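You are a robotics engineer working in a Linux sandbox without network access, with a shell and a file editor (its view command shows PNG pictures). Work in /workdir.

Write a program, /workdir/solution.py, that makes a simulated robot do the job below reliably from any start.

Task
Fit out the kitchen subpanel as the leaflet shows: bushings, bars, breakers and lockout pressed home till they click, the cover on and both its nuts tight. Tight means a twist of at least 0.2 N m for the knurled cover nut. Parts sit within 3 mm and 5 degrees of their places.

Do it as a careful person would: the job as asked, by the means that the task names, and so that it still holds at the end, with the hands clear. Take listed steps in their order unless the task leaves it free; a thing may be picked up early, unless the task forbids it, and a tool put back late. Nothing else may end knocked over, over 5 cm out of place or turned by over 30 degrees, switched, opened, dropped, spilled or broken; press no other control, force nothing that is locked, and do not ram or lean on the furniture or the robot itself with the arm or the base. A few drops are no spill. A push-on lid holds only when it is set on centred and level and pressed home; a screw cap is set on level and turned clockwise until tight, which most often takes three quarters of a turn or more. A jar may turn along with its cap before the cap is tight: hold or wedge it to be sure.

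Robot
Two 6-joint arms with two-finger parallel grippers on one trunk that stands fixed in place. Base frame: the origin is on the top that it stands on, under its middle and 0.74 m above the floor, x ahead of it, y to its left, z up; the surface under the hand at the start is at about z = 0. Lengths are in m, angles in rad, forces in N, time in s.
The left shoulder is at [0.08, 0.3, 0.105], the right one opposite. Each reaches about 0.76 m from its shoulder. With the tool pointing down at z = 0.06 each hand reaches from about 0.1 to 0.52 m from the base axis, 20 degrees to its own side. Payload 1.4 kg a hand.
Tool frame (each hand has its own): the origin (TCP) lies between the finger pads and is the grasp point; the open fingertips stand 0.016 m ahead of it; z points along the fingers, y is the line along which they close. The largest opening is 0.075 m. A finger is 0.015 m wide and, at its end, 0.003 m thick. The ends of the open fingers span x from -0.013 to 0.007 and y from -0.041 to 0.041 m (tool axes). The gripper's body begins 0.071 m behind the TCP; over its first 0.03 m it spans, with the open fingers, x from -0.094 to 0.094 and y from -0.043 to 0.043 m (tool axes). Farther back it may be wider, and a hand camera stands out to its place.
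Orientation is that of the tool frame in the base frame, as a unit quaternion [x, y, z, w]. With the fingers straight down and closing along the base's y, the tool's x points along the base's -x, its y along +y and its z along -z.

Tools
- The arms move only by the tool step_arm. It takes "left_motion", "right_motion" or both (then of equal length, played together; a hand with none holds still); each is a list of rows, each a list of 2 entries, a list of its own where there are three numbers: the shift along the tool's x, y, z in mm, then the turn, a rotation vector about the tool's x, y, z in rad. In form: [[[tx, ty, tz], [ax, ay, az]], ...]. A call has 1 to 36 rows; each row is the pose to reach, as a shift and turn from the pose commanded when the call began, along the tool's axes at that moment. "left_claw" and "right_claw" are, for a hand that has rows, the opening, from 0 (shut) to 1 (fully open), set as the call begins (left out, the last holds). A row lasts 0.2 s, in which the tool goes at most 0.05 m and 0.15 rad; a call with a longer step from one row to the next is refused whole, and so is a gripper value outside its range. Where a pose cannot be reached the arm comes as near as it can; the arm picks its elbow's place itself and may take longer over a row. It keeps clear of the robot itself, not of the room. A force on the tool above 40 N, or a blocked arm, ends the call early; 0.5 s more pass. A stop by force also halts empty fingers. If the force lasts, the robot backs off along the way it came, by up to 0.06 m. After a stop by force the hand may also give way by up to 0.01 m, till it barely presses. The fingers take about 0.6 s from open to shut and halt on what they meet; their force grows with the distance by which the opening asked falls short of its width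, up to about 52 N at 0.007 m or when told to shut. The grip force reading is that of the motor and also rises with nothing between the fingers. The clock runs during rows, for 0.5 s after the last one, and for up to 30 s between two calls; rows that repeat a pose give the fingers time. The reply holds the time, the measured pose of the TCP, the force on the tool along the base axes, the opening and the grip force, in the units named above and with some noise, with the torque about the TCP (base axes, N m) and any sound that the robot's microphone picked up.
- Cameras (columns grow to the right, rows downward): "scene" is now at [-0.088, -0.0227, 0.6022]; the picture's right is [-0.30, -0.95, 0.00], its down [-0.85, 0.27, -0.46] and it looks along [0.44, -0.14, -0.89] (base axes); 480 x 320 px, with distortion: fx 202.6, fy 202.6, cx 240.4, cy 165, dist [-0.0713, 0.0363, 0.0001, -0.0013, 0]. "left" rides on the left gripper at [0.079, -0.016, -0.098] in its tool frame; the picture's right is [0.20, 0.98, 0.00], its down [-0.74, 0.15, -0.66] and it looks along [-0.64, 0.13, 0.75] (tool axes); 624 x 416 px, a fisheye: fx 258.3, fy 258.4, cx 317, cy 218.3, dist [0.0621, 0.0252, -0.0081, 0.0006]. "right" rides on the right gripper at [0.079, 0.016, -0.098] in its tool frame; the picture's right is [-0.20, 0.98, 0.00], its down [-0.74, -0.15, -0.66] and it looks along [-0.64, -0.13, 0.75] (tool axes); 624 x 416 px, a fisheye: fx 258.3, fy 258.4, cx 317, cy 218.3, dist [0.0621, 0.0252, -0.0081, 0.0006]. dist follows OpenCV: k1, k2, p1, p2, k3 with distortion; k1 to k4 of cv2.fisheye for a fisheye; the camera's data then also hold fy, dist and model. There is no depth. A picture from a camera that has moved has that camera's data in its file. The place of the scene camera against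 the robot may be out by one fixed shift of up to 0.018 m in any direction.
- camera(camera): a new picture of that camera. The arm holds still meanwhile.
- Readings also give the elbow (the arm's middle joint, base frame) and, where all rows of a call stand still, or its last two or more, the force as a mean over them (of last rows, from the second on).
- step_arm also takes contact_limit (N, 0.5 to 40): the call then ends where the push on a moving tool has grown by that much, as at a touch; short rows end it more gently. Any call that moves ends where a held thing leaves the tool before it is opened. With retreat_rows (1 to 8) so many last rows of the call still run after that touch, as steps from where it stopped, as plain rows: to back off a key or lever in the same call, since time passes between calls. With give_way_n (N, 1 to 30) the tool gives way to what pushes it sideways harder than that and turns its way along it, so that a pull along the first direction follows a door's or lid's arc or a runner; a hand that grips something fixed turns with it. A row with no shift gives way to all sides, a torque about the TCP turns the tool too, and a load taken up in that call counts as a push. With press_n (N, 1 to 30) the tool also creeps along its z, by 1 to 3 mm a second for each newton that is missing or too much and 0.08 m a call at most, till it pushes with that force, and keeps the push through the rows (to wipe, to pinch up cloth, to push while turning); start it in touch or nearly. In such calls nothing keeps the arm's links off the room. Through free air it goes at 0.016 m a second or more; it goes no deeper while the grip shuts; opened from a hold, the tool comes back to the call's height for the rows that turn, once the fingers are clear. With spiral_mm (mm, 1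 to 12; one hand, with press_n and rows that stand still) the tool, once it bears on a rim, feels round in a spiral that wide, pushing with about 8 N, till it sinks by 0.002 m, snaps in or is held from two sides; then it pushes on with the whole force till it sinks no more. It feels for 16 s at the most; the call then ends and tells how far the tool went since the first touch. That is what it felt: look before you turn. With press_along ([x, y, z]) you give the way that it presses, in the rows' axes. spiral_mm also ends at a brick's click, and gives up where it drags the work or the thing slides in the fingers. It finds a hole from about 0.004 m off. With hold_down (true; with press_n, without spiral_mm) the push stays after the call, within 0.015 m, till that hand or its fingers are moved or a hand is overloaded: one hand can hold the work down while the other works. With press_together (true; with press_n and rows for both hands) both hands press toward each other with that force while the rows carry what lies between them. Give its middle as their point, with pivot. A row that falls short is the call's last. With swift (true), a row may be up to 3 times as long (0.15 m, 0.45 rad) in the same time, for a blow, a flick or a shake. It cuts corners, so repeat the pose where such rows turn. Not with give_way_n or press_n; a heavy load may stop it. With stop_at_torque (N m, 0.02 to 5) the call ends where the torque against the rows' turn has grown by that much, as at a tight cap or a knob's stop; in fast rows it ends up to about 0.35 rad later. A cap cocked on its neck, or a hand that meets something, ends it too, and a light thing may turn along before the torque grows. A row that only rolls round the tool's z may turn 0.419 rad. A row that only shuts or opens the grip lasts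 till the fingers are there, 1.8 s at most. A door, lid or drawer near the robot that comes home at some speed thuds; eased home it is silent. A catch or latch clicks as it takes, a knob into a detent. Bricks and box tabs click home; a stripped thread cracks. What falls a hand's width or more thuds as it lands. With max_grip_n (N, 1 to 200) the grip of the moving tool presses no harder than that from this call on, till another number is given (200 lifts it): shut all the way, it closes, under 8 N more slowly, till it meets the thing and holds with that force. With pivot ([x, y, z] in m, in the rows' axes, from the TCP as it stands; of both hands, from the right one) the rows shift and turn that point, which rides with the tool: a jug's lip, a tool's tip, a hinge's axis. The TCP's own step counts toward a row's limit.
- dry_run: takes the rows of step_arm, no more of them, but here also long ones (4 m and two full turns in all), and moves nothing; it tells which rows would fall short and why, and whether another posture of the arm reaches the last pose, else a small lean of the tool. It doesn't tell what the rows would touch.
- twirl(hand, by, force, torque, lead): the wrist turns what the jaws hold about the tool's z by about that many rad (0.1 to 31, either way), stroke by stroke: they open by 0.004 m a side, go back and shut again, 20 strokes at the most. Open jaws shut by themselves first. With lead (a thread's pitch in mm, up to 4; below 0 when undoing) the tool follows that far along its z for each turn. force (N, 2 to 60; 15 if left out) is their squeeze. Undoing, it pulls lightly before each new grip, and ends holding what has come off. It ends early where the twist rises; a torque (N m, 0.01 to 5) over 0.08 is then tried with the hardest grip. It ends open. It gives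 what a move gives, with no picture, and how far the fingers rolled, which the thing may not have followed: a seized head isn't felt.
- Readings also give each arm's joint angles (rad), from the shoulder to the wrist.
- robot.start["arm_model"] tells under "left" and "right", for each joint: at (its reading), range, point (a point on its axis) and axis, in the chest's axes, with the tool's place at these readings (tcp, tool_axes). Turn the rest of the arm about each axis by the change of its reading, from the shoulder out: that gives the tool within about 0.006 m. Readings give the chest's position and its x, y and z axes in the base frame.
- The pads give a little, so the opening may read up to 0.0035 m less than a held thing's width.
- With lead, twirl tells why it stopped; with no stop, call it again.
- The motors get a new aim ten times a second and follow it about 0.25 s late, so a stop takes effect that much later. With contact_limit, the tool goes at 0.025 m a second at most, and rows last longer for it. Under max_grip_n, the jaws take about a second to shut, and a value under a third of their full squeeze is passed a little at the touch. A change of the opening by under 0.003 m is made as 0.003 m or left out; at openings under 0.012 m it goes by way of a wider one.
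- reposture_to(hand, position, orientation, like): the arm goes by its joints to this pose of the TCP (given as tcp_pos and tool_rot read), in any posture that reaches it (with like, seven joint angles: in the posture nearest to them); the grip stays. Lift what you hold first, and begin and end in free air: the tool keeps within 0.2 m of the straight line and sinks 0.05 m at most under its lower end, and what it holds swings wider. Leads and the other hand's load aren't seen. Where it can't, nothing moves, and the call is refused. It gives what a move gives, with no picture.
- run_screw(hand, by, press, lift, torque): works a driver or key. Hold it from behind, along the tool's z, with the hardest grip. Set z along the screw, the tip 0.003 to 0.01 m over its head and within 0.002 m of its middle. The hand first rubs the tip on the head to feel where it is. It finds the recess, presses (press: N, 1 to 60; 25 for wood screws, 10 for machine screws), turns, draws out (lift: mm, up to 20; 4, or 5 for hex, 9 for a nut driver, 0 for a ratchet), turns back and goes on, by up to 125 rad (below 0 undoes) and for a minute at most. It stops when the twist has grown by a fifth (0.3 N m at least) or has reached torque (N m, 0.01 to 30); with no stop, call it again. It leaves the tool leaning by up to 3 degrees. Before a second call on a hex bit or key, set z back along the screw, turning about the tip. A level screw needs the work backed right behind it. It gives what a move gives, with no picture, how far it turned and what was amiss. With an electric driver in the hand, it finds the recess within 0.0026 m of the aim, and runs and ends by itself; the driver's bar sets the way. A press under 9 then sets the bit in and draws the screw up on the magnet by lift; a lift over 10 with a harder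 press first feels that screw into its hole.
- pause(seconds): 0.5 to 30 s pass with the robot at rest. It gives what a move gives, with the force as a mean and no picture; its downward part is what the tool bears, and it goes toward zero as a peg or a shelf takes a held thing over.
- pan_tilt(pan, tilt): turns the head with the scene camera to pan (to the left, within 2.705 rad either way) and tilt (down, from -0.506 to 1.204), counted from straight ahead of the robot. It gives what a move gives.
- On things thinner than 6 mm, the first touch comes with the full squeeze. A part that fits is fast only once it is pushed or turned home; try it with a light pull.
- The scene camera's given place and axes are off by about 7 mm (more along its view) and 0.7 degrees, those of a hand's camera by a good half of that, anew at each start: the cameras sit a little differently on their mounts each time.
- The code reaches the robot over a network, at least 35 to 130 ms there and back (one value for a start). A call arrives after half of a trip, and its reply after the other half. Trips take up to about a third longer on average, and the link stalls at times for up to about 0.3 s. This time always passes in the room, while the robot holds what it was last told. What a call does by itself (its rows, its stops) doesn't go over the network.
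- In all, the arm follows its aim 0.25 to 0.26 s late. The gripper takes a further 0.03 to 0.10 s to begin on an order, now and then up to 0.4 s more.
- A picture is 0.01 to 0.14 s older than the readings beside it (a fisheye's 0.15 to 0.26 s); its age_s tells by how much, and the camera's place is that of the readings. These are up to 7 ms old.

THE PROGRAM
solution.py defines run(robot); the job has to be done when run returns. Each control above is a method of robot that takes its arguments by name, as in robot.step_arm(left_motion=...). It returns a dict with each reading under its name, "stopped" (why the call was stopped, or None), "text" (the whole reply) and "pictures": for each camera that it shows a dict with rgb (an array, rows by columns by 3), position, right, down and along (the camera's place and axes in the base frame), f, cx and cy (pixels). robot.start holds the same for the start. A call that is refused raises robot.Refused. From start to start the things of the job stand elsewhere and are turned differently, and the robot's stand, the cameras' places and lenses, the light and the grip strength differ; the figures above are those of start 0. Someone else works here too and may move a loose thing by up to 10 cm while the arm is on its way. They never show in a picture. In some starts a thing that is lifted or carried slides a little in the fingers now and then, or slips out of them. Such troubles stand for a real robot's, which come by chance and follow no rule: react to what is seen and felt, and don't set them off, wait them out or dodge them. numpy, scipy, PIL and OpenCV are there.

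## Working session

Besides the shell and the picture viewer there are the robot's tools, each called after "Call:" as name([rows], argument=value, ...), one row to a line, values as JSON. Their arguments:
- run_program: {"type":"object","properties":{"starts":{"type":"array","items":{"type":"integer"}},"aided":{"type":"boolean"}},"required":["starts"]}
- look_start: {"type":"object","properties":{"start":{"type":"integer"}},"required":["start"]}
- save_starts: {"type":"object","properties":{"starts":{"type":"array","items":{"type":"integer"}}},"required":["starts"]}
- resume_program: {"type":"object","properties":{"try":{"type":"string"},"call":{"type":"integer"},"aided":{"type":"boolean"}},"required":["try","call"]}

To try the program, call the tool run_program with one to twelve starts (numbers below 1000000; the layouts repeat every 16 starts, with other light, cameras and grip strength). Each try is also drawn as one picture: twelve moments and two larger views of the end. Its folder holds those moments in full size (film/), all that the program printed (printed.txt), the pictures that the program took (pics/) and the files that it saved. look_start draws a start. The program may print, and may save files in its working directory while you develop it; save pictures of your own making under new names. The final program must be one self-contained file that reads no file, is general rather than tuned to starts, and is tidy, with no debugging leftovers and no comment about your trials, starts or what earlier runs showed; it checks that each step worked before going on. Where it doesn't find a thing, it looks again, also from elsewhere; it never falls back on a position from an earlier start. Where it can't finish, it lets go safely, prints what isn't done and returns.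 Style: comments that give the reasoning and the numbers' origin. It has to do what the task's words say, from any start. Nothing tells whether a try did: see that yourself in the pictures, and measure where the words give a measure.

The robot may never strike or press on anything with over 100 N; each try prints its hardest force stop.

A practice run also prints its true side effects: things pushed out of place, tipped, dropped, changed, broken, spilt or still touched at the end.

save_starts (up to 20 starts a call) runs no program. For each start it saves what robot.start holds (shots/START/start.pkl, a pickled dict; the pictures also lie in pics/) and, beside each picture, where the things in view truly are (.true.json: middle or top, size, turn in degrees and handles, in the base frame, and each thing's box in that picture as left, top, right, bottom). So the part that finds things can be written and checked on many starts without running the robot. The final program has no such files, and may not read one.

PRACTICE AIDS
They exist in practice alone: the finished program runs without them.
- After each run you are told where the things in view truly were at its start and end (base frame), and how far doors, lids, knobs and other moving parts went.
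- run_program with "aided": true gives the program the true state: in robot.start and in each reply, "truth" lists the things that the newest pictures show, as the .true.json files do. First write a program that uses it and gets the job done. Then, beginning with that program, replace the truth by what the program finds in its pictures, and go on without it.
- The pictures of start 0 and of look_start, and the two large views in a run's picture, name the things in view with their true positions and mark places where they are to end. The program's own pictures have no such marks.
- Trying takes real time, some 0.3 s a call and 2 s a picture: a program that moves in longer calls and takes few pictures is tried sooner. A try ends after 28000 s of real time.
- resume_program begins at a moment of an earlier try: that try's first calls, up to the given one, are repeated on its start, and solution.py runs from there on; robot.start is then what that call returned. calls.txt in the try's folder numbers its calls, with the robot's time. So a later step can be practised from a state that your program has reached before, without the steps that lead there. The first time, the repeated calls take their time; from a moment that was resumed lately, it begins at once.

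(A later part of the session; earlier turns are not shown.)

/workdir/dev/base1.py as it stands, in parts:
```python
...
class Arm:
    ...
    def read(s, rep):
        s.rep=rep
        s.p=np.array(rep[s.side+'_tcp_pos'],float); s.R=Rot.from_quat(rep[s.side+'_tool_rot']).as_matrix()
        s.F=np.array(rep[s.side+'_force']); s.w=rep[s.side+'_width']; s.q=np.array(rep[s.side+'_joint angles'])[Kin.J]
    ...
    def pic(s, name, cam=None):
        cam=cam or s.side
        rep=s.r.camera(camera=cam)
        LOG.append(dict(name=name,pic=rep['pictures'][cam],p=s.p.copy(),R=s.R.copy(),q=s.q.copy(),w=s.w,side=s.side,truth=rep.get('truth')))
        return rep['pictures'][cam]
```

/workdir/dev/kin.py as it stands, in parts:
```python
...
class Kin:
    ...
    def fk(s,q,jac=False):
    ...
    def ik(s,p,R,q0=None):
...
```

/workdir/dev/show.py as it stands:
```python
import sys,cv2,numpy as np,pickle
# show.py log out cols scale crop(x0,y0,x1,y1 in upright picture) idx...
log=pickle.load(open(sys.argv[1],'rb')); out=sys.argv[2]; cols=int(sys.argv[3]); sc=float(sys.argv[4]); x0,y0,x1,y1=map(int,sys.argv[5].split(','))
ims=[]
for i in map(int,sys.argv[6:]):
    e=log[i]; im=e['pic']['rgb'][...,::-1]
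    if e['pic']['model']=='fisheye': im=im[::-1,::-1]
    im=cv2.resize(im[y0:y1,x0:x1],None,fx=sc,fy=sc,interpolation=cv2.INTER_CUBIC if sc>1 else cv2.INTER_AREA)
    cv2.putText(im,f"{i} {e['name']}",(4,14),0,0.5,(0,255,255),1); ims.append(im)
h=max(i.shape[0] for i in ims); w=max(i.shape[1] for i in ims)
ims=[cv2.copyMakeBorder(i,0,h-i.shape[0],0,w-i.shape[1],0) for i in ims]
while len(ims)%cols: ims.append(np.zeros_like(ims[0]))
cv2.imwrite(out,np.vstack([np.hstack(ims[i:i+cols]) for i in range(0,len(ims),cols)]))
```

Call:
run_program(starts=[0], aided=true)

```text
start 0: the program ran to its end; ended at 162 s after 121 calls; force stops 6, the hardest at 60 N; side effects: none; picture: runs/006_start0/film.png
truly, at the start (base frame, m): subpanel cover middle [0.284, 0.178, 0.015], turned -111.0 degrees; cable bushing middle [0.182, -0.287, 0.011], turned -65.0 degrees; cable bushing middle [0.152, -0.374, 0.011], turned -94.0 degrees; cable bushing middle [0.175, -0.453, 0.011], turned -76.0 degrees; cable bushing middle [0.244, -0.588, 0.011], turned -120.0 degrees; white neutral bar middle [0.464, 0.069, 0.011], turned -77.0 degrees; green ground bar middle [0.568, 0.144, 0.011], turned -119.0 degrees; wide main breaker middle [0.425, -0.367, 0.034], turned -106.0 degrees; yellow topped breaker middle [0.326, -0.487, 0.034], turned -91.0 degrees; blue topped breaker middle [0.315, -0.335, 0.034], turned -105.0 degrees; white topped breaker middle [0.501, -0.511, 0.034], turned -99.0 degrees; yellow topped breaker middle [0.453, -0.45, 0.034], turned -99.0 degrees; yellow topped breaker middle [0.432, -0.569, 0.034], turned -78.0 degrees; blue topped breaker middle [0.314, -0.416, 0.034], turned -86.0 degrees; knurled cover nut middle [0.58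, 0.051, 0.007], turned -98.0 degrees; knurled cover nut middle [0.652, 0.069, 0.007], turned -125.0 degrees
truly, at the end (base frame, m): subpanel cover middle [0.284, 0.178, 0.015], turned -111.0 degrees; cable bushing middle [0.182, -0.287, 0.011], turned -65.0 degrees; cable bushing middle [0.152, -0.374, 0.011], turned -94.0 degrees; cable bushing middle [0.175, -0.453, 0.011], turned -76.0 degrees; cable bushing middle [0.244, -0.588, 0.011], turned -120.0 degrees; white neutral bar middle [0.464, 0.069, 0.011], turned -77.0 degrees; green ground bar middle [0.568, 0.144, 0.011], turned -119.0 degrees; wide main breaker middle [0.425, -0.367, 0.034], turned -106.0 degrees; yellow topped breaker middle [0.326, -0.487, 0.034], turned -91.0 degrees; blue topped breaker middle [0.315, -0.335, 0.034], turned -105.0 degrees; white topped breaker middle [0.501, -0.511, 0.034], turned -99.0 degrees; yellow topped breaker middle [0.453, -0.45, 0.034], turned -99.0 degrees; yellow topped breaker middle [0.432, -0.569, 0.034], turned -78.0 degrees; blue topped breaker middle [0.314, -0.416, 0.034], turned -86.0 degrees; knurled cover nut middle [0.58, 0.051, 0.007], turned -98.0 degrees; knurled cover nut middle [0.652, 0.069, 0.007], turned -125.0 degrees
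the force on the tool passed its limit at 46 N (the readings are from after the stop); the commanded pose is now the measured one']
right cmd [ 0.17 -0.08  0.02] err [ -8.4 -12.6   0.1] rot [-3.33  1.95  0.  ] F [-5.8 -6.7 13.5] w 0.0 stop None t 144.5 ["right joints allow a turn about the tool's z of: [1.047, -3.316]", 'stops so far: 6, the hardest at 60 N']
right cmd [ 0.17 -0.08  0.03] err [-0.8 -1.5 -6.2] rot [-0.69  0.34 -0.11] F [ 0.3  1.3 -1.7] w 0.0 stop None t 146.3 ["right joints allow a turn about the tool's z of: [1.047, -3.316]", 'stops so far: 6, the hardest at 60 N']
right cmd [ 0.17 -0.08  0.02] err [-0.4 -0.7 -0.7] rot [-0.46  0.   -0.11] F [-1.8 -2.4 14.8] w 0.0 stop None t 147.8 ["right joints allow a turn about the tool's z of: [1.047, -3.316]", 'stops so far: 6, the hardest at 60 N']
right cmd [ 0.17 -0.08  0.02] err [-0.2 -1.1 -1.3] rot [-0.57 -0.34 -0.23] F [-2.2 -0.4 19.9] w 0.0 stop None t 153.6 ["right joints allow a turn about the tool's z of: [1.047, -3.316]", 'stops so far: 6, the hardest at 60 N']
right cmd [ 0.17 -0.08  0.02] err [-0.2 -1.1 -1.3] rot [-0.57 -0.34 -0.23] F [-1.4  0.1 19.9] w 0.0 stop None t 155.1 ["right joints allow a turn about the tool's z of: [1.047, -3.316]", 'stops so far: 6, the hardest at 60 N']
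right cmd [ 0.17 -0.08  0.05] err [ 0.9  0.1 -7.8] rot [-0.46  0.   -0.34] F [-0.2  1.  -1.7] w 0.0 stop None t 156.7 ["right joints allow a turn about the tool's z of: [1.047, -3.316]", 'stops so far: 6, the hardest at 60 N']
right cmd [ 0.17 -0.08 -0.  ] err [ 0.3 -0.5 21. ] rot [-0.34  0.11 -0.34] F [-2.4 -3.2 -1. ] w 0.0 stop stopped in row 2 (right hand): the force on the tool changed by as much as was asked; the commanded pose now lies on the row's line, as far along as the tool got t 158.7 ["right joints allow a turn about the tool's z of: [1.047, -3.316]", 'stops so far: 6, the hardest at 60 N', "stopped in row 2 (right hand): the force on the tool changed by as much as was asked; the commanded pose now lies on the row's line, as far along as the tool got"]
right cmd [ 0.1703 -0.0805  0.021 ] err [-0.1  0.3  0.1] rot [0.   0.   0.11] F [-2.3 -3.6 -1. ] w 0.0 stop None t 160.2 ["right joints allow a turn about the tool's z of: [1.047, -3.316]", 'stops so far: 6, the hardest at 60 N']
right cmd [ 0.1703 -0.0805  0.071 ] err [ 0.7  0.4 -2.2] rot [0. 0. 0.] F [ 0.4 -0.1 -1.9] w 0.0 stop None t 161.9 ["right joints allow a turn about the tool's z of: [1.047, -3.316]", 'stops so far: 6, the hardest at 60 N']
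```

```bash
cd /workdir; cut -c1-330 runs/006_start0/printed.txt | sed 's/\["right joints allow[^"]*",\?//' | head -16; cat > tmp/t.py <<'EOF'
import sys; sys.path.insert(0,'/workdir/dev')
from kin import *
import pickle
np.set_printoptions(suppress=True,linewidth=190)
M=pickle.load(open('runs/006_start0/mov.pkl','rb'))
st=pickle.load(open('shots/0/start.pkl','rb')); K=Kin(st,'right')
rows=[]
prev=None
for i,m in enumerate(M):
    if m['side']!='right': continue
    r=m['rep']; q=np.array(r['right_joint angles'])[Kin.J]
    qc=K.ik(m['cp'],m['cR'],q)[0]; 
    p,R,J=K.fk(q,True); tau=J.T@np.r_[r['right_force'],r['right_torque']]
    if prev is not None and (i<50 or 62<i<70 or i>80): print(i,'dcmd',((qc-prev[0])*1000).round(0),'dq',((q-prev[1])*1000).round(0),'e',((qc-q)*1000).round(1),'tau',tau.round(2))
    prev=(qc,q)
EOF
python3 tmp/t.py | tail -n +20;python3 dev/show.py runs/006_start0/log.pkl tmp/a.png 4 0.75 0,0,624,416 5 7 9 13 6 15 16 17 18 19 20 21
```

```text
UNREACHABLE [ 0.36 -0.05  0.15] -0.11682322684594171
UNREACHABLE [ 0.36 -0.05  0.15] -0.053179108913544715
UNREACHABLE [ 0.36 -0.05  0.15] 0.004860753706219967
UNREACHABLE [ 0.36 -0.05  0.15] -0.16475469140574894
UNREACHABLE [ 0.36 -0.05  0.15] -0.1376533034302363
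walk 25
press 78
right cmd [ 0.17 -0.08  0.02] err [-1.2 -0.3  1. ] rot [0.23 0.46 0.46] F [-0.1  0.5  5. ] w 0.0 stop None t 129.6 ]
right cmd [ 0.17  -0.08   0.015] err [-0.6 -0.9  4.7] rot [0.11 0.23 0.34] F [-1.9  2.7 19. ] w 0.0 stop None t 131.3 ]
right cmd [ 0.17 -0.08  0.01] err [-1.8 -2.8  5.9] rot [-0.46  0.23  0.34] F [-3.9  2.  24.6] w 0.0 stop None t 132.8 ]
right cmd [ 0.17  -0.08   0.005] err [-2.  -3.8  9.3] rot [-0.8   0.    0.34] F [-4.4  1.4 36. ] w 0.0 stop None t 134.2 ]
right cmd [ 0.17 -0.08  0.  ] err [-1.4 -4.6 18.1] rot [-1.03 -0.57  0.23] F [-2.1 -1.2 17.3] w 0.0 stop stopped in row 2 (right hand): the force on the tool passed its limit at 48 N (the readings are from after the stop); the commanded pose is now the measured one t 135.2 ["right joints allow a turn about the tool's z of: [1.04
right cmd [ 0.17 -0.08 -0.01] err [-2.7 -6.7 27.8] rot [-1.72 -0.46  0.23] F [-4.3 -4.3 18.4] w 0.0 stop stopped in row 4 (right hand): the force on the tool passed its limit at 58 N (the readings are from after the stop); the commanded pose is now the measured one t 136.6 ["right joints allow a turn about the tool's z of: [1.04
right cmd [ 0.17 -0.08 -0.02] err [-4.1 -8.6 37.9] rot [-2.06  0.    0.46] F [-2.4 -4.1 19.3] w 0.0 stop stopped in row 4 (right hand): the force on the tool passed its limit at 60 N (the readings are from after the stop); the commanded pose is now the measured one t 138.0 ["right joints allow a turn about the tool's z of: [1.04
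right cmd [ 0.17 -0.08 -0.03] err [ -5.2 -10.2  47.7] rot [-2.41  0.    0.46] F [-2.8 -4.5 16.8] w 0.0 stop stopped in row 4 (right hand): the force on the tool passed its limit at 50 N (the readings are from after the stop); the commanded pose is now the measured one t 139.4 ["right joints allow a turn about the tool's z of: [1
right cmd [ 0.17 -0.08 -0.02] err [ -6.2 -12.6  37.6] rot [-2.98  0.    0.57] F [-5.2 -4.7 17.9] w 0.0 stop stopped in row 4 (right hand): the force on the tool passed its limit at 55 N (the readings are from after the stop); the commanded pose is now the measured one t 140.9 ["right joints allow a turn about the tool's z of: [1
29 dcmd [ 5. -1. -3. -8.  1.  0.] dq [ 4. -2.  3. -9. -1.  0.] e [ 0.   0.5 -4.   1.2 -2.6  0.7] tau [-0.02  0.05 -0.11 -0.14  0.01 -0.01]
30 dcmd [-16.  -5.  -1.  15.   9.   7.] dq [-14.  -3.  -1.  11.   5.   0.] e [-2.  -1.1 -3.5  4.8  1.8  7.9] tau [ 0.46  0.08 -0.19 -0.28 -0.26  0.06]
31 dcmd [ 1. -1.  6.  9. -9.  9.] dq [ 0. -2.  1. 12. -4. 14.] e [-1.3  0.2  1.4  2.  -2.8  2.5] tau [ 0.37 -0.05  0.09  0.09 -0.18  0.06]
32 dcmd [10.  4.  2. -8. 16. 10.] dq [ 7.  2.  6. -7.  9.  4.] e [ 2.1  2.3 -3.1  0.9  3.9  8. ] tau [-0.03 -0.12 -0.86 -0.68 -0.03  0.02]
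33 dcmd [ 10.   6.   2. -13.  -1.  -4.] dq [ 12.   5.   0. -10.   2.   2.] e [-0.3  2.8 -1.5 -1.8  1.2  2.3] tau [-0.01 -0.03  0.77  0.76  0.05 -0.1 ]
34 dcmd [ -9.  -1.   1.   6. -10. -13.] dq [-5.  0.  1.  0. -4. -2.] e [-4.   2.1 -1.1  4.5 -4.7 -8.9] tau [ 0.14 -0.37 -0.35 -0.   -0.07  0.  ]
35 dcmd [ -6. -20.  25. -13.  10. -10.] dq [ -9. -19.  26.  -7.   2. -12.] e [-1.2  1.  -2.2 -1.5  3.7 -7. ] tau [ 0.11 -0.44 -1.37 -0.83 -0.17  0.09]
36 dcmd [ 10.  10.  -5. -15.  -0.   5.] dq [ 12.  12. -10.  -7.   2.   0.] e [-3.1 -0.9  2.4 -9.4  1.5 -2.4] tau [-0.27  0.44  0.81  0.36  0.17 -0.09]
37 dcmd [ 4. -3.  2. -3. -6.  5.] dq [  2.  -2.   5. -13.   0.   0.] e [-0.9 -1.5 -0.5  0.2 -4.3  2.8] tau [-0.01 -0.21 -1.11 -0.87 -0.07  0.06]
38 dcmd [ -2.  11.  -7.   3.  -2. -13.] dq [ 0. 11. -7.  2. -4. -6.] e [-2.8 -1.2 -0.1  1.4 -2.1 -3.7] tau [ 0.17  0.28  1.04  0.74 -0.01 -0.03]
39 dcmd [-8.  1. -3. 18. -4. 13.] dq [-7. -2. -1. 16. -5.  4.] e [-3.7  1.9 -1.9  3.  -1.4  5.7] tau [ 0.38  0.18  0.47  0.27 -0.17  0.  ]
40 dcmd [ -3.  21. -11. -16.   9.  21.] dq [ -4.  25. -18.  -7.   9.  24.] e [-3.2 -2.   4.8 -5.7 -1.4  2.4] tau [ 0.33  0.4   1.35  0.97 -0.09 -0.03]
41 dcmd [  3. -12.  -8.  -5.   4.  -2.] dq [  4. -11.  -5.  -7.   3.   0.] e [-4.5 -2.7  1.7 -3.2 -0.  -0. ] tau [ 0.15  0.34 -0.31 -0.57 -0.09  0.04]
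42 dcmd [  0. -11.   5.  -2.  -7.  -5.] dq [ 0. -9.  3. -2. -1. -1.] e [-4.2 -4.3  4.1 -3.4 -5.7 -3.6] tau [-0.05 -0.37 -1.41 -1.   -0.03  0.1 ]
43 dcmd [-10.  -0.  -3.  10.   0.  -7.] dq [-12.  -1.  -7.   9.  -2.  -6.] e [-2.5 -3.5  7.6 -2.8 -3.3 -4.2] tau [-0.09 -0.13  0.16  0.24  0.08 -0.02]
44 dcmd [ 8. -6.  8. 12.  8.  3.] dq [ 5. -6. 13.  5.  2.  0.] e [ 0.1 -3.3  2.2  3.8  2.4 -1.1] tau [-0.12 -0.29 -1.2  -0.87 -0.    0.07]
45 dcmd [ 14.  12.  -1. -32.  -5. -26.] dq [ 16.   9.   0. -21.   0. -22.] e [-2.3  0.1  1.5 -7.1 -2.3 -4.7] tau [-0.01  0.33  1.18  0.84  0.07 -0.05]
46 dcmd [-9. -3. -4.  4. -8.  3.] dq [-7.  0. -2.  0. -4.  1.] e [-4.7 -2.6 -1.  -3.4 -6.6 -3. ] tau [ 0.24  0.36  0.65  0.32 -0.06  0.02]
47 dcmd [ 2.  3. -0. 19. 14.  9.] dq [ 1.  0.  0. 12.  7.  4.] e [-3.4  0.8 -1.3  3.7  0.1  1.9] tau [ 0.47  0.21  1.06  0.8  -0.26 -0.06]
48 dcmd [-12.   2.   2.   8.   1.   0.] dq [-15.   0.   5.   6.  -2.   0.] e [-0.4  2.7 -4.8  6.2  3.5  2. ] tau [-0.24 -0.25 -0.51 -0.26  0.1  -0.03]
49 dcmd [  5.  -7. -10.   2.  -8.   6.] dq [  5.  -2. -10.   3.   0.   2.] e [-0.3 -1.9 -4.9  4.9 -5.   5.7] tau [-0.02 -0.15 -0.27 -0.17 -0.03  0.04]
63 dcmd [ -2. -10.  -0. -21.  11.  13.] dq [ -4.  -9.   0. -12.   7.   3.] e [ 0.2 -3.7  0.6 -6.2  3.5  7.1] tau [ 0.1   0.04 -1.09 -1.   -0.05  0.02]
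64 dcmd [ -5.  -8.  -5. -11. -27. -12.] dq [ -5.  -8.  -2. -10. -21.  -3.] e [-0.2 -3.9 -2.8 -7.  -2.4 -2.3] tau [ 0.12  0.6   0.4  -0.1   0.01 -0.01]
65 dcmd [ 22.  -5.  18. -12.  48.   5.] dq [ 21.  -7.  12. -14.  46.   0.] e [ 0.7 -1.9  3.1 -4.5 -0.1  2.9] tau [-0.03  0.44  0.87  0.44  0.04 -0.03]
66 dcmd [-6. 14. -2. -6. -7. -1.] dq [ -2.   7.   6. -11.  -2.   0.] e [-3.3  5.6 -4.8  0.3 -4.9  1.4] tau [ 0.01 -0.31  0.46  0.7  -0.01 -0.06]
67 dcmd [  3.  -7.   4.  12. -12.   1.] dq [ 0.  1. -4. 14. -7.  0.] e [-0.2 -2.7  3.5 -1.3 -9.7  2. ] tau [ 0.01 -0.54 -1.16 -0.63 -0.02  0.07]
68 dcmd [ -7.  11.  -4.  -2. -11.  -4.] dq [ -7.   2.   4.  -5. -16.   0.] e [-0.6  6.6 -5.   1.8 -5.1 -1.6] tau [-0.03 -0.6  -0.38  0.2   0.03  0.03]
69 dcmd [ -1.   0.  -3.   1. -11.  -6.] dq [ 2.  5. -6.  3. -7. -5.] e [-3.6  1.6 -1.7 -0.3 -8.9 -3. ] tau [ 0.18  0.3   1.06  0.72 -0.03 -0.  ]
81 dcmd [  0.  10.  12. -21.   0.   0.] dq [ 3.  4.  4. -4.  5.  5.] e [ -2.9  21.6  17.3 -49.4  -7.3   0. ] tau [ 1.06 -8.84 -7.68  0.27  0.43  0.12]
82 dcmd [  0.  10.  11. -21.   0.   0.] dq [  4. -11.  -7.  16.  12.   2.] e [ -6.9  42.8  35.5 -86.8 -19.3  -2. ] tau [ 0.34 -4.03 -3.12  0.57  0.33 -0.07]
83 dcmd [  0.  22.  21. -43.   0.   0.] dq [ 2.  2.  0. 11.  3.  3.] e [  -8.9   62.4   57.  -141.   -22.3   -5. ] tau [ 0.37 -4.72 -2.78  0.74  0.14 -0.08]
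84 dcmd [ -0.  23.  20. -43.  -0.  -0.] dq [ 0.  0.  2.  8. -1. -3.] e [  -8.9   85.8   75.  -192.3  -21.3   -2. ] tau [ 0.07 -4.95 -3.32  0.53  0.3  -0.16]
85 dcmd [ -0.  25.  19. -44.  -0.  -0.] dq [ 1. -3.  3.  2.  3.  0.] e [  -9.9  114.    90.5 -238.   -24.3   -2. ] tau [ 0.04 -4.27 -2.56  0.66  0.3  -0.09]
86 dcmd [  0. -25. -19.  44.   0.   0.] dq [2. 0. 4. 9. 5. 1.] e [ -11.9   88.8   68.  -203.3  -29.3   -3. ] tau [ 0.48 -4.51 -2.38  0.91  0.13 -0.05]
87 dcmd [  0. -45. -41.  87.   0.   0.] dq [-3.  0.  0.  7. -5. -3.] e [  -8.9   43.8   26.5 -123.8  -24.3    0. ] tau [ 0.3  -4.39 -3.14  0.41  0.03 -0.04]
88 dcmd [ -0. -38. -47.  85.  -0.  -0.] dq [ -7.  12. -20.  19. -19.   2.] e [ -1.9  -6.4  -0.6 -57.5  -5.3  -2. ] tau [ 0.35 -3.27 -0.65  1.45  0.12 -0.1 ]
89 dcmd [ -0. -16. -26.  42.  -0.   0.] dq [ -2.  -7. -15. -28.  -3.   1.] e [  0.1 -15.9 -11.2  12.6  -2.3  -3. ] tau [ 0.11  0.32 -0.04 -0.3  -0.    0.03]
90 dcmd [  0.  16.  26. -42.  -0.  -0.] dq [  2.   3.  14. -24.   3.   0.] e [-1.9 -2.4  0.4 -5.5 -5.3 -3. ] tau [ 0.1  -3.51 -2.41  0.63  0.44 -0.07]
91 dcmd [-0. -0.  0. -0. -0.  0.] dq [ 1.  0.  1. -4.  5.  4.] e [ -2.9  -2.4  -0.6  -1.5 -10.3  -7. ] tau [ 0.41 -4.83 -4.    0.36  0.28  0.01]
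92 dcmd [0. 0. 0. 0. 0. 0.] dq [0. 0. 0. 0. 0. 0.] e [ -2.9  -2.4  -0.6  -1.5 -10.3  -7. ] tau [ 0.28 -4.9  -4.3   0.16  0.37  0.05]
93 dcmd [ -0. -44. -81. 125.  -0.   0.] dq [ -3. -29. -68. 100.  -5.   0.] e [  0.1 -17.8 -13.5  23.8  -5.3  -7. ] tau [ 0.1   0.31  0.1  -0.24 -0.04  0.09]
94 dcmd [  -0.   83.  128. -211.    0.    0.] dq [ -2.  29.  61. -91.  -3.  -2.] e [  2.1  35.8  53.5 -95.8  -2.3  -5. ] tau [ 0.2   0.52  1.55  0.9   0.05 -0.17]
95 dcmd [ -1. -36. -53.  96.   2.   5.] dq [ 2.  0. -1.  2.  0.  0.] e [-1.4 -0.3  1.1 -2.3 -0.5 -0.4] tau [ 0.1   0.55  1.66  0.97  0.09 -0.15]
96 dcmd [  -0.  -65. -142.  207.   -0.    0.] dq [  -2.  -59. -138.  197.    0.   -2.] e [ 0.6 -6.1 -2.8  7.5 -0.5  1.6] tau [-0.07  0.38  0.33 -0.13  0.14 -0.03]
```

View /workdir/tmp/a.png

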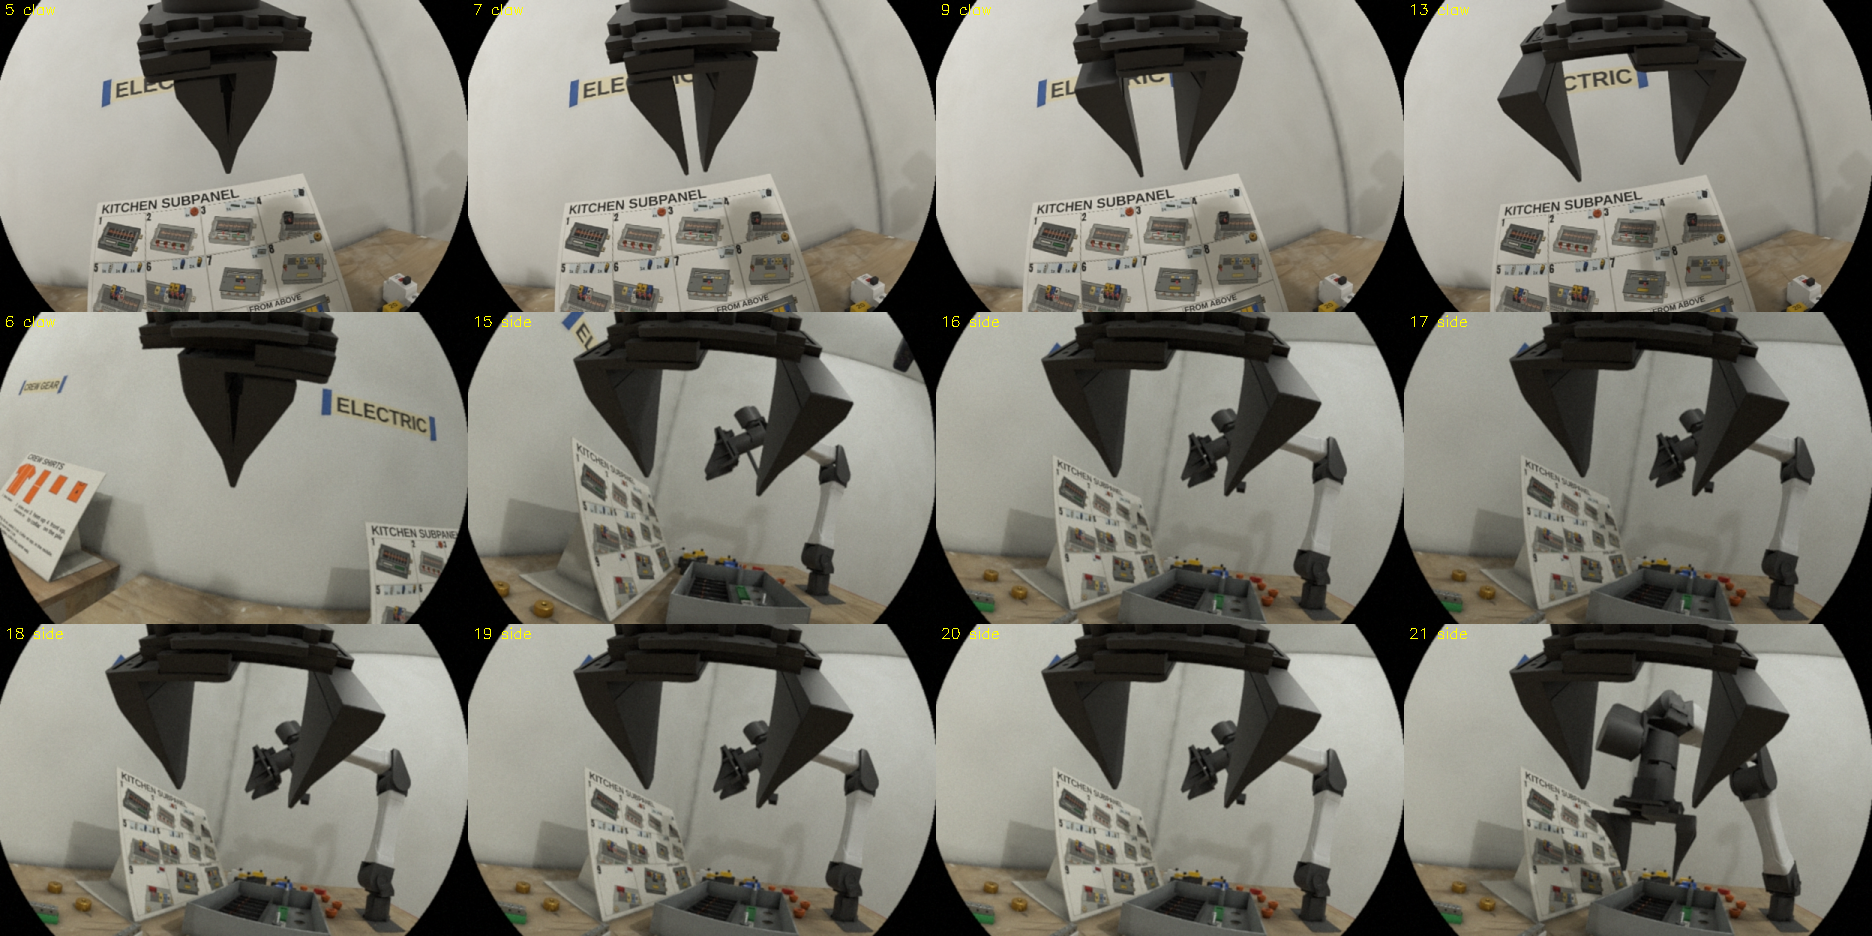

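```bash
mkdir -p /workdir/src; cd /workdir; cat > src/a_geom.py <<'EOF'
import itertools

import cv2
import numpy as np
from scipy.spatial.transform import Rotation

MM = 1e-3
DEG = np.pi / 180
UP = np.array([0.0, 0.0, 1.0])


# ----------------------------------------------------------------------------
# Poses: 4 x 4 matrices.  A "twist" is a shift and a rotation vector.
# ----------------------------------------------------------------------------

def rot(v):
    return cv2.Rodrigues(np.asarray(v, float).reshape(3, 1))[0]


def rotvec(R):
    return Rotation.from_matrix(R).as_rotvec()


def pose(p=(0, 0, 0), R=None):
    T = np.eye(4)
    T[:3, 3] = p
    if R is not None:
        T[:3, :3] = R
    return T


def flat(x, y, yaw=0.0, z=0.0):
    """The pose of a thing that stands upright."""
    return pose((x, y, z), rot(UP * yaw))


def inv(T):
    return pose(-T[:3, :3].T @ T[:3, 3], T[:3, :3].T)


def apply(T, X):
    return np.asarray(X, float) @ T[:3, :3].T + T[:3, 3]


def moved(T, twist):
    """T shifted and turned along and about its own axes."""
    return T @ pose(twist[:3], rot(twist[3:]))


def twist_to(A, B):
    """The twist that moves A to B."""
    D = inv(A) @ B
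    return np.r_[D[:3, 3], rotvec(D[:3, :3])]


def shifted(T, d):
    """T shifted along the outer frame's axes."""
    return pose(T[:3, 3] + d, T[:3, :3])


def raised(T, h):
    return shifted(T, UP * h)


def blend(A, B, f):
    return moved(A, f * twist_to(A, B))


def yaw_of(T):
    return np.arctan2(T[1, 0] - T[0, 1], T[0, 0] + T[1, 1])


def tilt_of(T):
    return np.arccos(np.clip(T[2, 2], -1, 1))


def wrap(a, period=2 * np.pi):
    return (a + period / 2) % period - period / 2


def unit(v):
    return v / (np.linalg.norm(v, axis=-1, keepdims=True) + 1e-12)


def norm(v):
    return float(np.linalg.norm(v))


def hand_down(yaw, lean=(0.0, 0.0)):
    """The tool's axes: fingers down, the camera looking toward `yaw`, then the
    fingertips swung by the angle |lean| toward the level direction `lean`."""
    return rot((lean[1], -lean[0], 0)) @ rot(UP * yaw) @ np.diag([-1.0, 1.0, -1.0])


class Lens:
    """Between a camera's own axes (right, down, along) and its pixels."""

    def __init__(self, pic):
        self.f = np.array([pic["f"], pic.get("fy", pic["f"])], float)
        self.c = np.array([pic["cx"], pic["cy"]], float)
        self.k = np.array(pic["dist"], float)
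        self.fisheye = pic["model"] == "fisheye"
        self.size = pic["rgb"].shape[1::-1]

    def _stretch(self, t):
        k, t2 = self.k, t * t
        return 1 + t2 * (k[0] + t2 * (k[1] + t2 * (k[2] + t2 * k[3])))

    def _distort(self, xy):
        k, x, y = self.k, xy[..., 0], xy[..., 1]
        r2 = x * x + y * y
        g = 1 + r2 * (k[0] + r2 * (k[1] + r2 * k[4]))
        return np.stack([x * g + 2 * k[2] * x * y + k[3] * (r2 + 2 * x * x),
                         y * g + 2 * k[3] * x * y + k[2] * (r2 + 2 * y * y)], -1)

    def pixel(self, X):
        if not self.fisheye:
            return self._distort(X[..., :2] / np.maximum(X[..., 2:], 1e-3)) * self.f + self.c
        r = np.hypot(X[..., 0], X[..., 1]) + 1e-12
        t = np.arctan2(r, X[..., 2])
        return X[..., :2] * (t * self._stretch(t) / r)[..., None] * self.f + self.c

    def ray(self, uv):
        d = (np.asarray(uv, float) - self.c) / self.f
        if not self.fisheye:
            xy = d
            for _ in range(12):
                xy = xy + d - self._distort(xy)
            return unit(np.concatenate([xy, np.ones_like(xy[..., :1])], -1))
        r = np.hypot(d[..., 0], d[..., 1]) + 1e-12
        t = r
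        for _ in range(8):
            t = r / self._stretch(t)
        return np.concatenate([d * (np.sin(t) / r)[..., None], np.cos(t)[..., None]], -1)

    def slope(self, X):
        """d pixel / d X, n x 2 x 3."""
        uv = self.pixel(X)
        return np.stack([(self.pixel(X + 1e-6 * e) - uv) / 1e-6 for e in np.eye(3)], -1)


def camera_place(pic):
    u, _, vt = np.linalg.svd(np.array([pic["right"], pic["down"], pic["along"]], float).T)
    return pose(pic["position"], u @ vt)
EOF
cat > dev/shapes_dev.py <<'EOF'
# colours as the hand cameras show upward faces (sRGB)
COL=dict(wood=(135,115,88),grey=(105,108,105),black=(45,44,41),dark=(30,24,16),copper=(140,75,38),white=(180,178,168),green=(32,110,48),
 yellow=(185,150,15),blue=(35,70,145),orange=(185,85,28),red=(160,42,35),steel=(135,135,130),brass=(150,105,30),label=(190,165,20))
def block(colour,x0,x1,y0,y1,z0,z1,w=1.0): return ('b',colour,np.array([x0,y0,z0])*MM,np.array([x1,y1,z1])*MM,w)
def disc(colour,x,y,r,z0,z1,w=1.0): return ('c',colour,np.array([x-r,y-r,z0])*MM,np.array([x+r,y+r,z1])*MM,w)
def tint(rgb):
    l=np.log(np.asarray(rgb,np.float32)+12)
    return np.stack([l.mean(-1),1.5*(l[...,0]-l[...,1]),1.2*((l[...,0]+l[...,1])/2-l[...,2])],-1)
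SIDE=np.array([-0.4,0,0])
class Shape:
    def __init__(s,solids,step=2.5*MM,counts=None):
        s.round=np.array([a[0]=='c' for a in solids]); s.tint=tint([COL[a[1]] for a in solids]); s.lo=np.array([a[2] for a in solids]); s.hi=np.array([a[3] for a in solids]); s.trust=np.array([a[4] for a in solids])
        P=[];D=[];K=[];s.counts=[];ci=iter(counts) if counts else None
        def cnt(n):
            n=next(ci) if ci else n; s.counts.append(n); return n
        for k,(lo,hi) in enumerate(zip(s.lo,s.hi)):
            if s.trust[k]==0: continue
            thin=cnt(int(hi[2]-lo[2]<0.5*MM))
            if s.round[k]:
                r=(hi[0]-lo[0])/2; n=cnt(max(16,int(2*np.pi*r/step*1.3))); a=np.arange(n)*2*np.pi/n
                for z in (hi[2],) if thin else (lo[2],hi[2]):
                    P.append(np.c_[lo[0]+r+r*np.cos(a),lo[1]+r+r*np.sin(a),0*a+z]);D.append(np.c_[-np.sin(a),np.cos(a),0*a]);K.append(np.full(n,k))
                continue
            for ax in range(2 if thin else 3):
                n=cnt(int((hi[ax]-lo[ax]-2*MM)/step))
                if n<1: continue
                o=[i for i in range(3) if i!=ax]
                for u in (lo[o[0]],hi[o[0]]):
                    for v in (hi[o[1]],) if thin else (lo[o[1]],hi[o[1]]):
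                        p=np.zeros((n,3));p[:,o[0]]=u;p[:,o[1]]=v;p[:,ax]=lo[ax]+MM+(hi[ax]-lo[ax]-2*MM)*(np.arange(n)+0.5)/n
                        P.append(p);D.append(np.tile(np.eye(3)[ax],(n,1)));K.append(np.full(n,k))
        s.P=np.vstack(P);s.D=np.vstack(D);s.K=np.concatenate(K)
    def edges(s,eye):
        P=[s.P];D=[s.D];K=[s.K]
        for k in np.flatnonzero(s.round&(s.trust>0)):
            c=(s.lo[k]+s.hi[k])/2;r=(s.hi[k,0]-s.lo[k,0])/2;v=eye[:2]-c[:2];a=np.arctan2(v[1],v[0]);b=np.arccos(min(1,r/norm(v)))
            z=s.lo[k,2]+(s.hi[k,2]-s.lo[k,2])*np.array([0.2,0.4,0.6,0.8])
            for t in (a-b,a+b):
                P.append(np.c_[0*z+c[0]+r*np.cos(t),0*z+c[1]+r*np.sin(t),z]);D.append(np.tile(UP,(4,1)));K.append(np.full(4,k))
        return np.vstack(P),np.vstack(D),np.concatenate(K)
    def cast(s,o,d):
        """first hit of rays: distance, solid, face axis"""
        d=np.where(np.abs(d)<1e-9,1e-9,d)
        a=(s.lo-o)[None]/d[:,None];b=(s.hi-o)[None]/d[:,None];near=np.minimum(a,b);far=np.maximum(a,b)
        if s.round.any():
            c=((s.lo+s.hi)/2-o)[s.round,:2];r=(s.hi-s.lo)[s.round,0]/2
            A=(d[:,:2]**2).sum(1)[:,None];B=d[:,:2]@c.T;q=B*B-A*((c*c).sum(1)-r*r)
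            root=np.sqrt(np.maximum(q,0))
            near[:,s.round,:2]=np.where(q>0,(B-root)/A,np.inf)[...,None];far[:,s.round,:2]=((B+root)/A)[...,None]
        t=near.max(2);t=np.where((t<far.min(2))&(t>0),t,np.inf);k=t.argmin(1);i=np.arange(len(d))
        return t[i,k],k,near[i,k].argmax(1)
def sides(lens,scene,rays):
    """scene: list of (shape, T_cam_shape); returns depth, item, solid, face, tint"""
    n=len(rays);T=np.full(n,np.inf);I=np.full(n,-1);K=np.zeros(n,int);F=np.zeros(n,int);C=np.tile(tint(COL['wood']),(n,1))
    for i,(sh,Tc) in enumerate(scene):
        Ti=inv(Tc);c=apply(Tc,(sh.lo.min(0)+sh.hi.max(0))/2);R=norm(sh.hi.max(0)-sh.lo.min(0))/2
        m=np.flatnonzero(np.linalg.norm(np.cross(rays,c),axis=1)<R)
        if not len(m): continue
        t,k,f=sh.cast(Ti[:3,3],rays[m]@Ti[:3,:3].T);b=t<T[m];m=m[b]
        T[m]=t[b];I[m]=i;K[m]=k[b];F[m]=f[b];C[m]=sh.tint[k[b]]+(f[b]!=2)[:,None]*SIDE
    return T,I,K,F,C
def visible(lens,free,scene,i):
    sh,Tc=scene[i];P,D,K=sh.edges(inv(Tc)[:3,3]);idx=np.arange(len(P));X=apply(Tc,P);uv=lens.pixel(X)
    ok=(X[:,2]>0.01)&(uv>2).all(1)&(uv<np.array(lens.size)-3).all(1);ok[ok]=free[uv[ok,1].round().astype(int),uv[ok,0].round().astype(int)]
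    P,D,K,X,uv,idx=[a[ok] for a in (P,D,K,X,uv,idx)]
    t=lens.pixel(X+D@Tc[:3,:3].T*1e-4)-uv;fore=np.linalg.norm(t,axis=1)*np.linalg.norm(X,axis=1)/1e-4/lens.f[0];t=unit(t);N=np.c_[-t[:,1],t[:,0]];dist=np.linalg.norm(X,axis=1)
    a=sides(lens,scene,lens.ray(uv-0.3*N));b=sides(lens,scene,lens.ray(uv+0.3*N))
    own=lambda h:(h[1]==i)&(h[2]==K)&(np.abs(h[0]-dist)<3*MM)
    ok=(own(a)|own(b))&(np.minimum(a[0],b[0])>dist-3*MM)&(fore>0.3)
    a2=sides(lens,scene,lens.ray(uv-1.6*N));b2=sides(lens,scene,lens.ray(uv+1.6*N))
    diff=b[4]-a[4];ok&=(np.linalg.norm(diff,axis=1)>0.2)&(np.linalg.norm(b2[4]-a2[4]-diff,axis=1)<0.5*np.linalg.norm(diff,axis=1))
    return dict(P=P[ok],N=N[ok],diff=diff[ok],idx=idx[ok],w=sh.trust[K[ok]]*np.minimum(1,fore[ok]))
def find_edges(img,uv,N,diff,reach):
    s=np.arange(-reach-1.5,reach+1.6,0.5);Tn=np.c_[N[:,1],-N[:,0]]
    prof=0
    for o in (-1,0,1):
        m=(uv[:,None]+s[None,:,None]*N[:,None]+o*Tn[:,None]).astype(np.float32)
        prof=prof+cv2.remap(img,m[...,0],m[...,1],cv2.INTER_CUBIC,borderMode=cv2.BORDER_REPLICATE)/3
    size=np.linalg.norm(diff,axis=1)
    l=tint(np.maximum(prof,0));g=np.einsum('nsc,nc->ns',l[:,4:]-l[:,:-4],diff/size[:,None]);s=s[2:-2]
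    peak=(g[:,1:-1]>=g[:,:-2])&(g[:,1:-1]>g[:,2:])
    strength=np.clip(g[:,1:-1]/(0.45*size[:,None]),0,1)
    score=peak*strength*np.exp(-0.5*(s[1:-1]/reach)**2)
    j=score.argmax(1)+1;i=np.arange(len(uv))
    off=s[j]+0.25*(g[i,j-1]-g[i,j+1])/np.minimum(g[i,j-1]-2*g[i,j]+g[i,j+1],-1e-6)
    # in log the peak leans to the dark side: place the edge where the plain values pass halfway
    a=prof[i,np.maximum(j+2-3,0)];b=prof[i,np.minimum(j+2+3,prof.shape[1]-1)];d=b-a
    lin=np.einsum('nsc,nc->ns',prof[:,4:]-prof[:,:-4],d)
    win=np.maximum(lin-0.5*lin[i,j][:,None],0)*(np.abs(s[None]-s[j][:,None])<=1.6)
    off=(win*s).sum(1)/(win.sum(1)+1e-9)
    return off,np.where((score[i,j-1]>0.12)&(win.sum(1)>0),strength[i,j-1],0)
EOF
cat > dev/fitgeo.py <<'EOF'
import sys,pickle,json; sys.path.insert(0,'/workdir/dev')
exec(open('/workdir/src/a_geom.py').read()); exec(open('/workdir/dev/shapes_dev.py').read())
np.set_printoptions(suppress=True,linewidth=170)
G=dict(hx=98,hy=136,wall=2,rim=61,floor=19,hole_x=-68,hole_p=58.5,hole_r=10.5,
 ho_x=-29.5,ho_y=52,ho_hx=11.5,ho_hy=45,ho_z=25,ho_w=3,ho_f=19.5,
 r_x0=1,r_x1=89,r_w=3,r_hy=119,r_z=28,r_f=19.6,rib_z=25,rib_w=2,pitch=28.6,cu0=51,cu1=73,cu_y=106,
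 st_x=-30,st_y=119,po_r=6,st_r=3,st_z=76,
 b_hx=38,b_hy=12.5,b_z=42,t_x0=-23,t_x1=23,t_hy=12.2,t_z=57,h_x0=-15,h_x1=-5,h_hy=5,h_z=67,sc_x=-30,sc_r=3.5,m_hy=26.5,mt_hy=26,mh_hy=21,mh_x0=-15,mh_x1=-5,ms_y=14,
 bu_r=15,bu_z=21,bu_z0=11,bu_s=10,bu_i=8,
 l_hx=8,l_hy=24,l_z=16,ba_hx=7,ba_hy=40,ba_z=10,bt_hx=4.5,bt_hy=38,bt_z=20.5,n_r=13,n_z=14,n_i=3,
 c_hx=105,c_hy=140,c_z=2,w_x0=21,w_x1=69,w_y=114,ch_x0=-11,ch_x1=1,ch_y=30,ch_z=30,la_x0=-72,la_x1=-42,la_y=42,s_x0=74,s_x1=84,s_y=112,c_hole_x=-30,c_hole_y=119,c_hole_r=4)
def solids(G):
    g=type('g',(),G); S={}
    b=[block('grey',-g.hx,g.hx,-g.hy,g.hy,g.floor-3,g.floor)]
    for s in (-1,1):
        b+=[block('grey',*sorted((s*g.hx,s*(g.hx-g.wall))),-g.hy,g.hy,g.floor-3,g.rim),block('grey',-g.hx,g.hx,*sorted((s*g.hy,s*(g.hy-g.wall))),g.floor-3,g.rim)]
        c='white' if s>0 else 'green'; x0,x1,y0,y1=g.ho_x-g.ho_hx,g.ho_x+g.ho_hx,s*g.ho_y-g.ho_hy,s*g.ho_y+g.ho_hy
        b+=[block(c,x0+1,x1-1,y0+1,y1-1,g.floor,g.ho_f,0),block(c,x0,x0+g.ho_w,y0,y1,g.floor,g.ho_z),block(c,x1-g.ho_w,x1,y0,y1,g.floor,g.ho_z),block(c,x0,x1,y0,y0+g.ho_w,g.floor,g.ho_z),block(c,x0,x1,y1-g.ho_w,y1,g.floor,g.ho_z)]
        b+=[disc('grey',g.st_x,s*g.st_y,g.po_r,g.floor,g.rim),disc('white',g.st_x,s*g.st_y,g.st_r,g.rim,g.st_z)]
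    b+=[disc('dark',g.hole_x,k*g.hole_p,g.hole_r,g.floor,g.floor+0.05) for k in (-1.5,-0.5,0.5,1.5)]
    b+=[block('black',g.r_x0,g.r_x1,-4*g.pitch,4*g.pitch,g.floor,g.r_f,0),block('black',g.r_x0,g.r_x0+g.r_w,-g.r_hy,g.r_hy,g.floor,g.r_z),block('black',g.r_x1-g.r_w,g.r_x1,-g.r_hy,g.r_hy,g.floor,g.r_z)]
    b+=[block('copper',g.cu0,g.cu1,-g.cu_y,g.cu_y,g.r_f,g.r_f+0.3)]
    b+=[block('black',g.r_x0+1,g.r_x1-1,k*g.pitch-g.rib_w/2,k*g.pitch+g.rib_w/2,g.floor,g.rib_z) for k in (-4,-3,-2,-1,0,1,2,4)]
    S['box']=b
    for n,cb,ct in (('yellow','black','yellow'),('blue','black','blue'),('white','white','white')):
        S[n]=[block(cb,-g.b_hx,g.b_hx,-g.b_hy,g.b_hy,0,g.b_z),block(ct,g.t_x0,g.t_x1,-g.t_hy,g.t_hy,g.b_z,g.t_z),block('black',g.h_x0,g.h_x1,-g.h_hy,g.h_hy,g.t_z,g.h_z),disc('steel',g.sc_x,0,g.sc_r,g.b_z,g.b_z+0.4)]
    S['main']=[block('black',-g.b_hx,g.b_hx,-g.m_hy,g.m_hy,0,g.b_z),block('black',g.t_x0,g.t_x1,-g.mt_hy,g.mt_hy,g.b_z,g.t_z),block('black',g.mh_x0,g.mh_x1,-g.mh_hy,g.mh_hy,g.t_z,g.h_z)]+[disc('steel',g.sc_x,s*g.ms_y,g.sc_r,g.b_z,g.b_z+0.4) for s in (-1,1)]
    S['bushing']=[disc('orange',0,0,g.bu_s,0,g.bu_z0),disc('orange',0,0,g.bu_r,g.bu_z0,g.bu_z),disc('dark',0,0,g.bu_i,g.bu_z,g.bu_z+0.05)]
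    S['lockout']=[block('red',-g.l_hx,g.l_hx,-g.l_hy,g.l_hy,0,g.l_z)]
    for n,c in (('neutral','white'),('ground','green')): S[n]=[block(c,-g.ba_hx,g.ba_hx,-g.ba_hy,g.ba_hy,0,g.ba_z),block('steel',-g.bt_hx,g.bt_hx,-g.bt_hy,g.bt_hy,g.ba_z,g.bt_z)]
    S['nut']=[disc('brass',0,0,g.n_r,0,g.n_z),disc('dark',0,0,g.n_i,g.n_z,g.n_z+0.05)]
    S['cover']=[block('grey',-g.c_hx,g.w_x0,-g.c_hy,g.c_hy,0,g.c_z),block('grey',g.w_x1,g.c_hx,-g.c_hy,g.c_hy,0,g.c_z),block('grey',g.w_x0,g.w_x1,g.w_y,g.c_hy,0,g.c_z),block('grey',g.w_x0,g.w_x1,-g.c_hy,-g.w_y,0,g.c_z),
      block('black',g.ch_x0,g.ch_x1,-g.ch_y,g.ch_y,g.c_z,g.ch_z),block('label',g.la_x0,g.la_x1,-g.la_y,g.la_y,g.c_z,g.c_z+0.1),block('white',g.s_x0,g.s_x1,-g.s_y,g.s_y,g.c_z,g.c_z+0.1)]+[disc('wood',g.c_hole_x,s*g.c_hole_y,g.c_hole_r,g.c_z,g.c_z+0.05) for s in (-1,1)]
    return S
log=pickle.load(open('/workdir/runs/005_start0/log.pkl','rb')); P,R,X,good=pickle.load(open('/workdir/tmp/ba2.pkl','rb'))
CT=[pose(p,r) for p,r in zip(P,R)]
NAME={'subpanel cover':'cover','cable bushing':'bushing','white neutral bar':'neutral','green ground bar':'ground','wide main breaker':'main','yellow topped breaker':'yellow','blue topped breaker':'blue','white topped breaker':'white','knurled cover nut':'nut'}
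truth=json.load(open('/workdir/shots/0/pics/000_scene.true.json'))['things']
OB=[[NAME[t['name']],t['centre'][0],t['centre'][1],(t['yaw']+90)*DEG] for t in truth]+[['box',0.335,-0.151,0.0],['lockout',0.177,-0.562,1.4]]
free={}
for side in ('left','right'):
    st=np.array([e['pic']['rgb'].mean(2) for e in log if e['side']==side])
    m=(np.percentile(st,90,axis=0)<85).astype(np.uint8); m=cv2.morphologyEx(m,cv2.MORPH_OPEN,np.ones((3,3))); free[side]=cv2.dilate(m,np.ones((7,7)))==0
def overlay(i,SH,sc=2,crop=None):
    e=log[i];lens=Lens(e['pic']);scene=[(SH[o[0]],inv(CT[i])@flat(*o[1:])) for o in OB]
    im=cv2.resize(e['pic']['rgb'][...,::-1],None,fx=sc,fy=sc,interpolation=cv2.INTER_CUBIC); im=np.clip((im/255.)**0.7*270,0,255).astype(np.uint8)
    for k in range(len(OB)):
        v=visible(lens,free[e['side']],scene,k)
        for u in lens.pixel(apply(scene[k][1],v['P'])): cv2.circle(im,tuple(((u+0.5)*sc-0.5).round().astype(int)),1 if sc>2.5 else 0,(255,0,255),-1)
    im=im[::-1,::-1]
    if crop: im=im[crop[1]*sc:crop[3]*sc,crop[0]*sc:crop[2]*sc]
    return np.ascontiguousarray(im)
if __name__=='__main__':
    SH={k:Shape(v) for k,v in solids(G).items()}
    cv2.imwrite('/workdir/tmp/a.png',np.vstack([np.hstack([overlay(i,SH,2,(80,136,544,416)) for i in r]) for r in ((22,28),(9,2),(33,38))]))
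EOF
python3 dev/fitgeo.py
```

```text
(no output)
```

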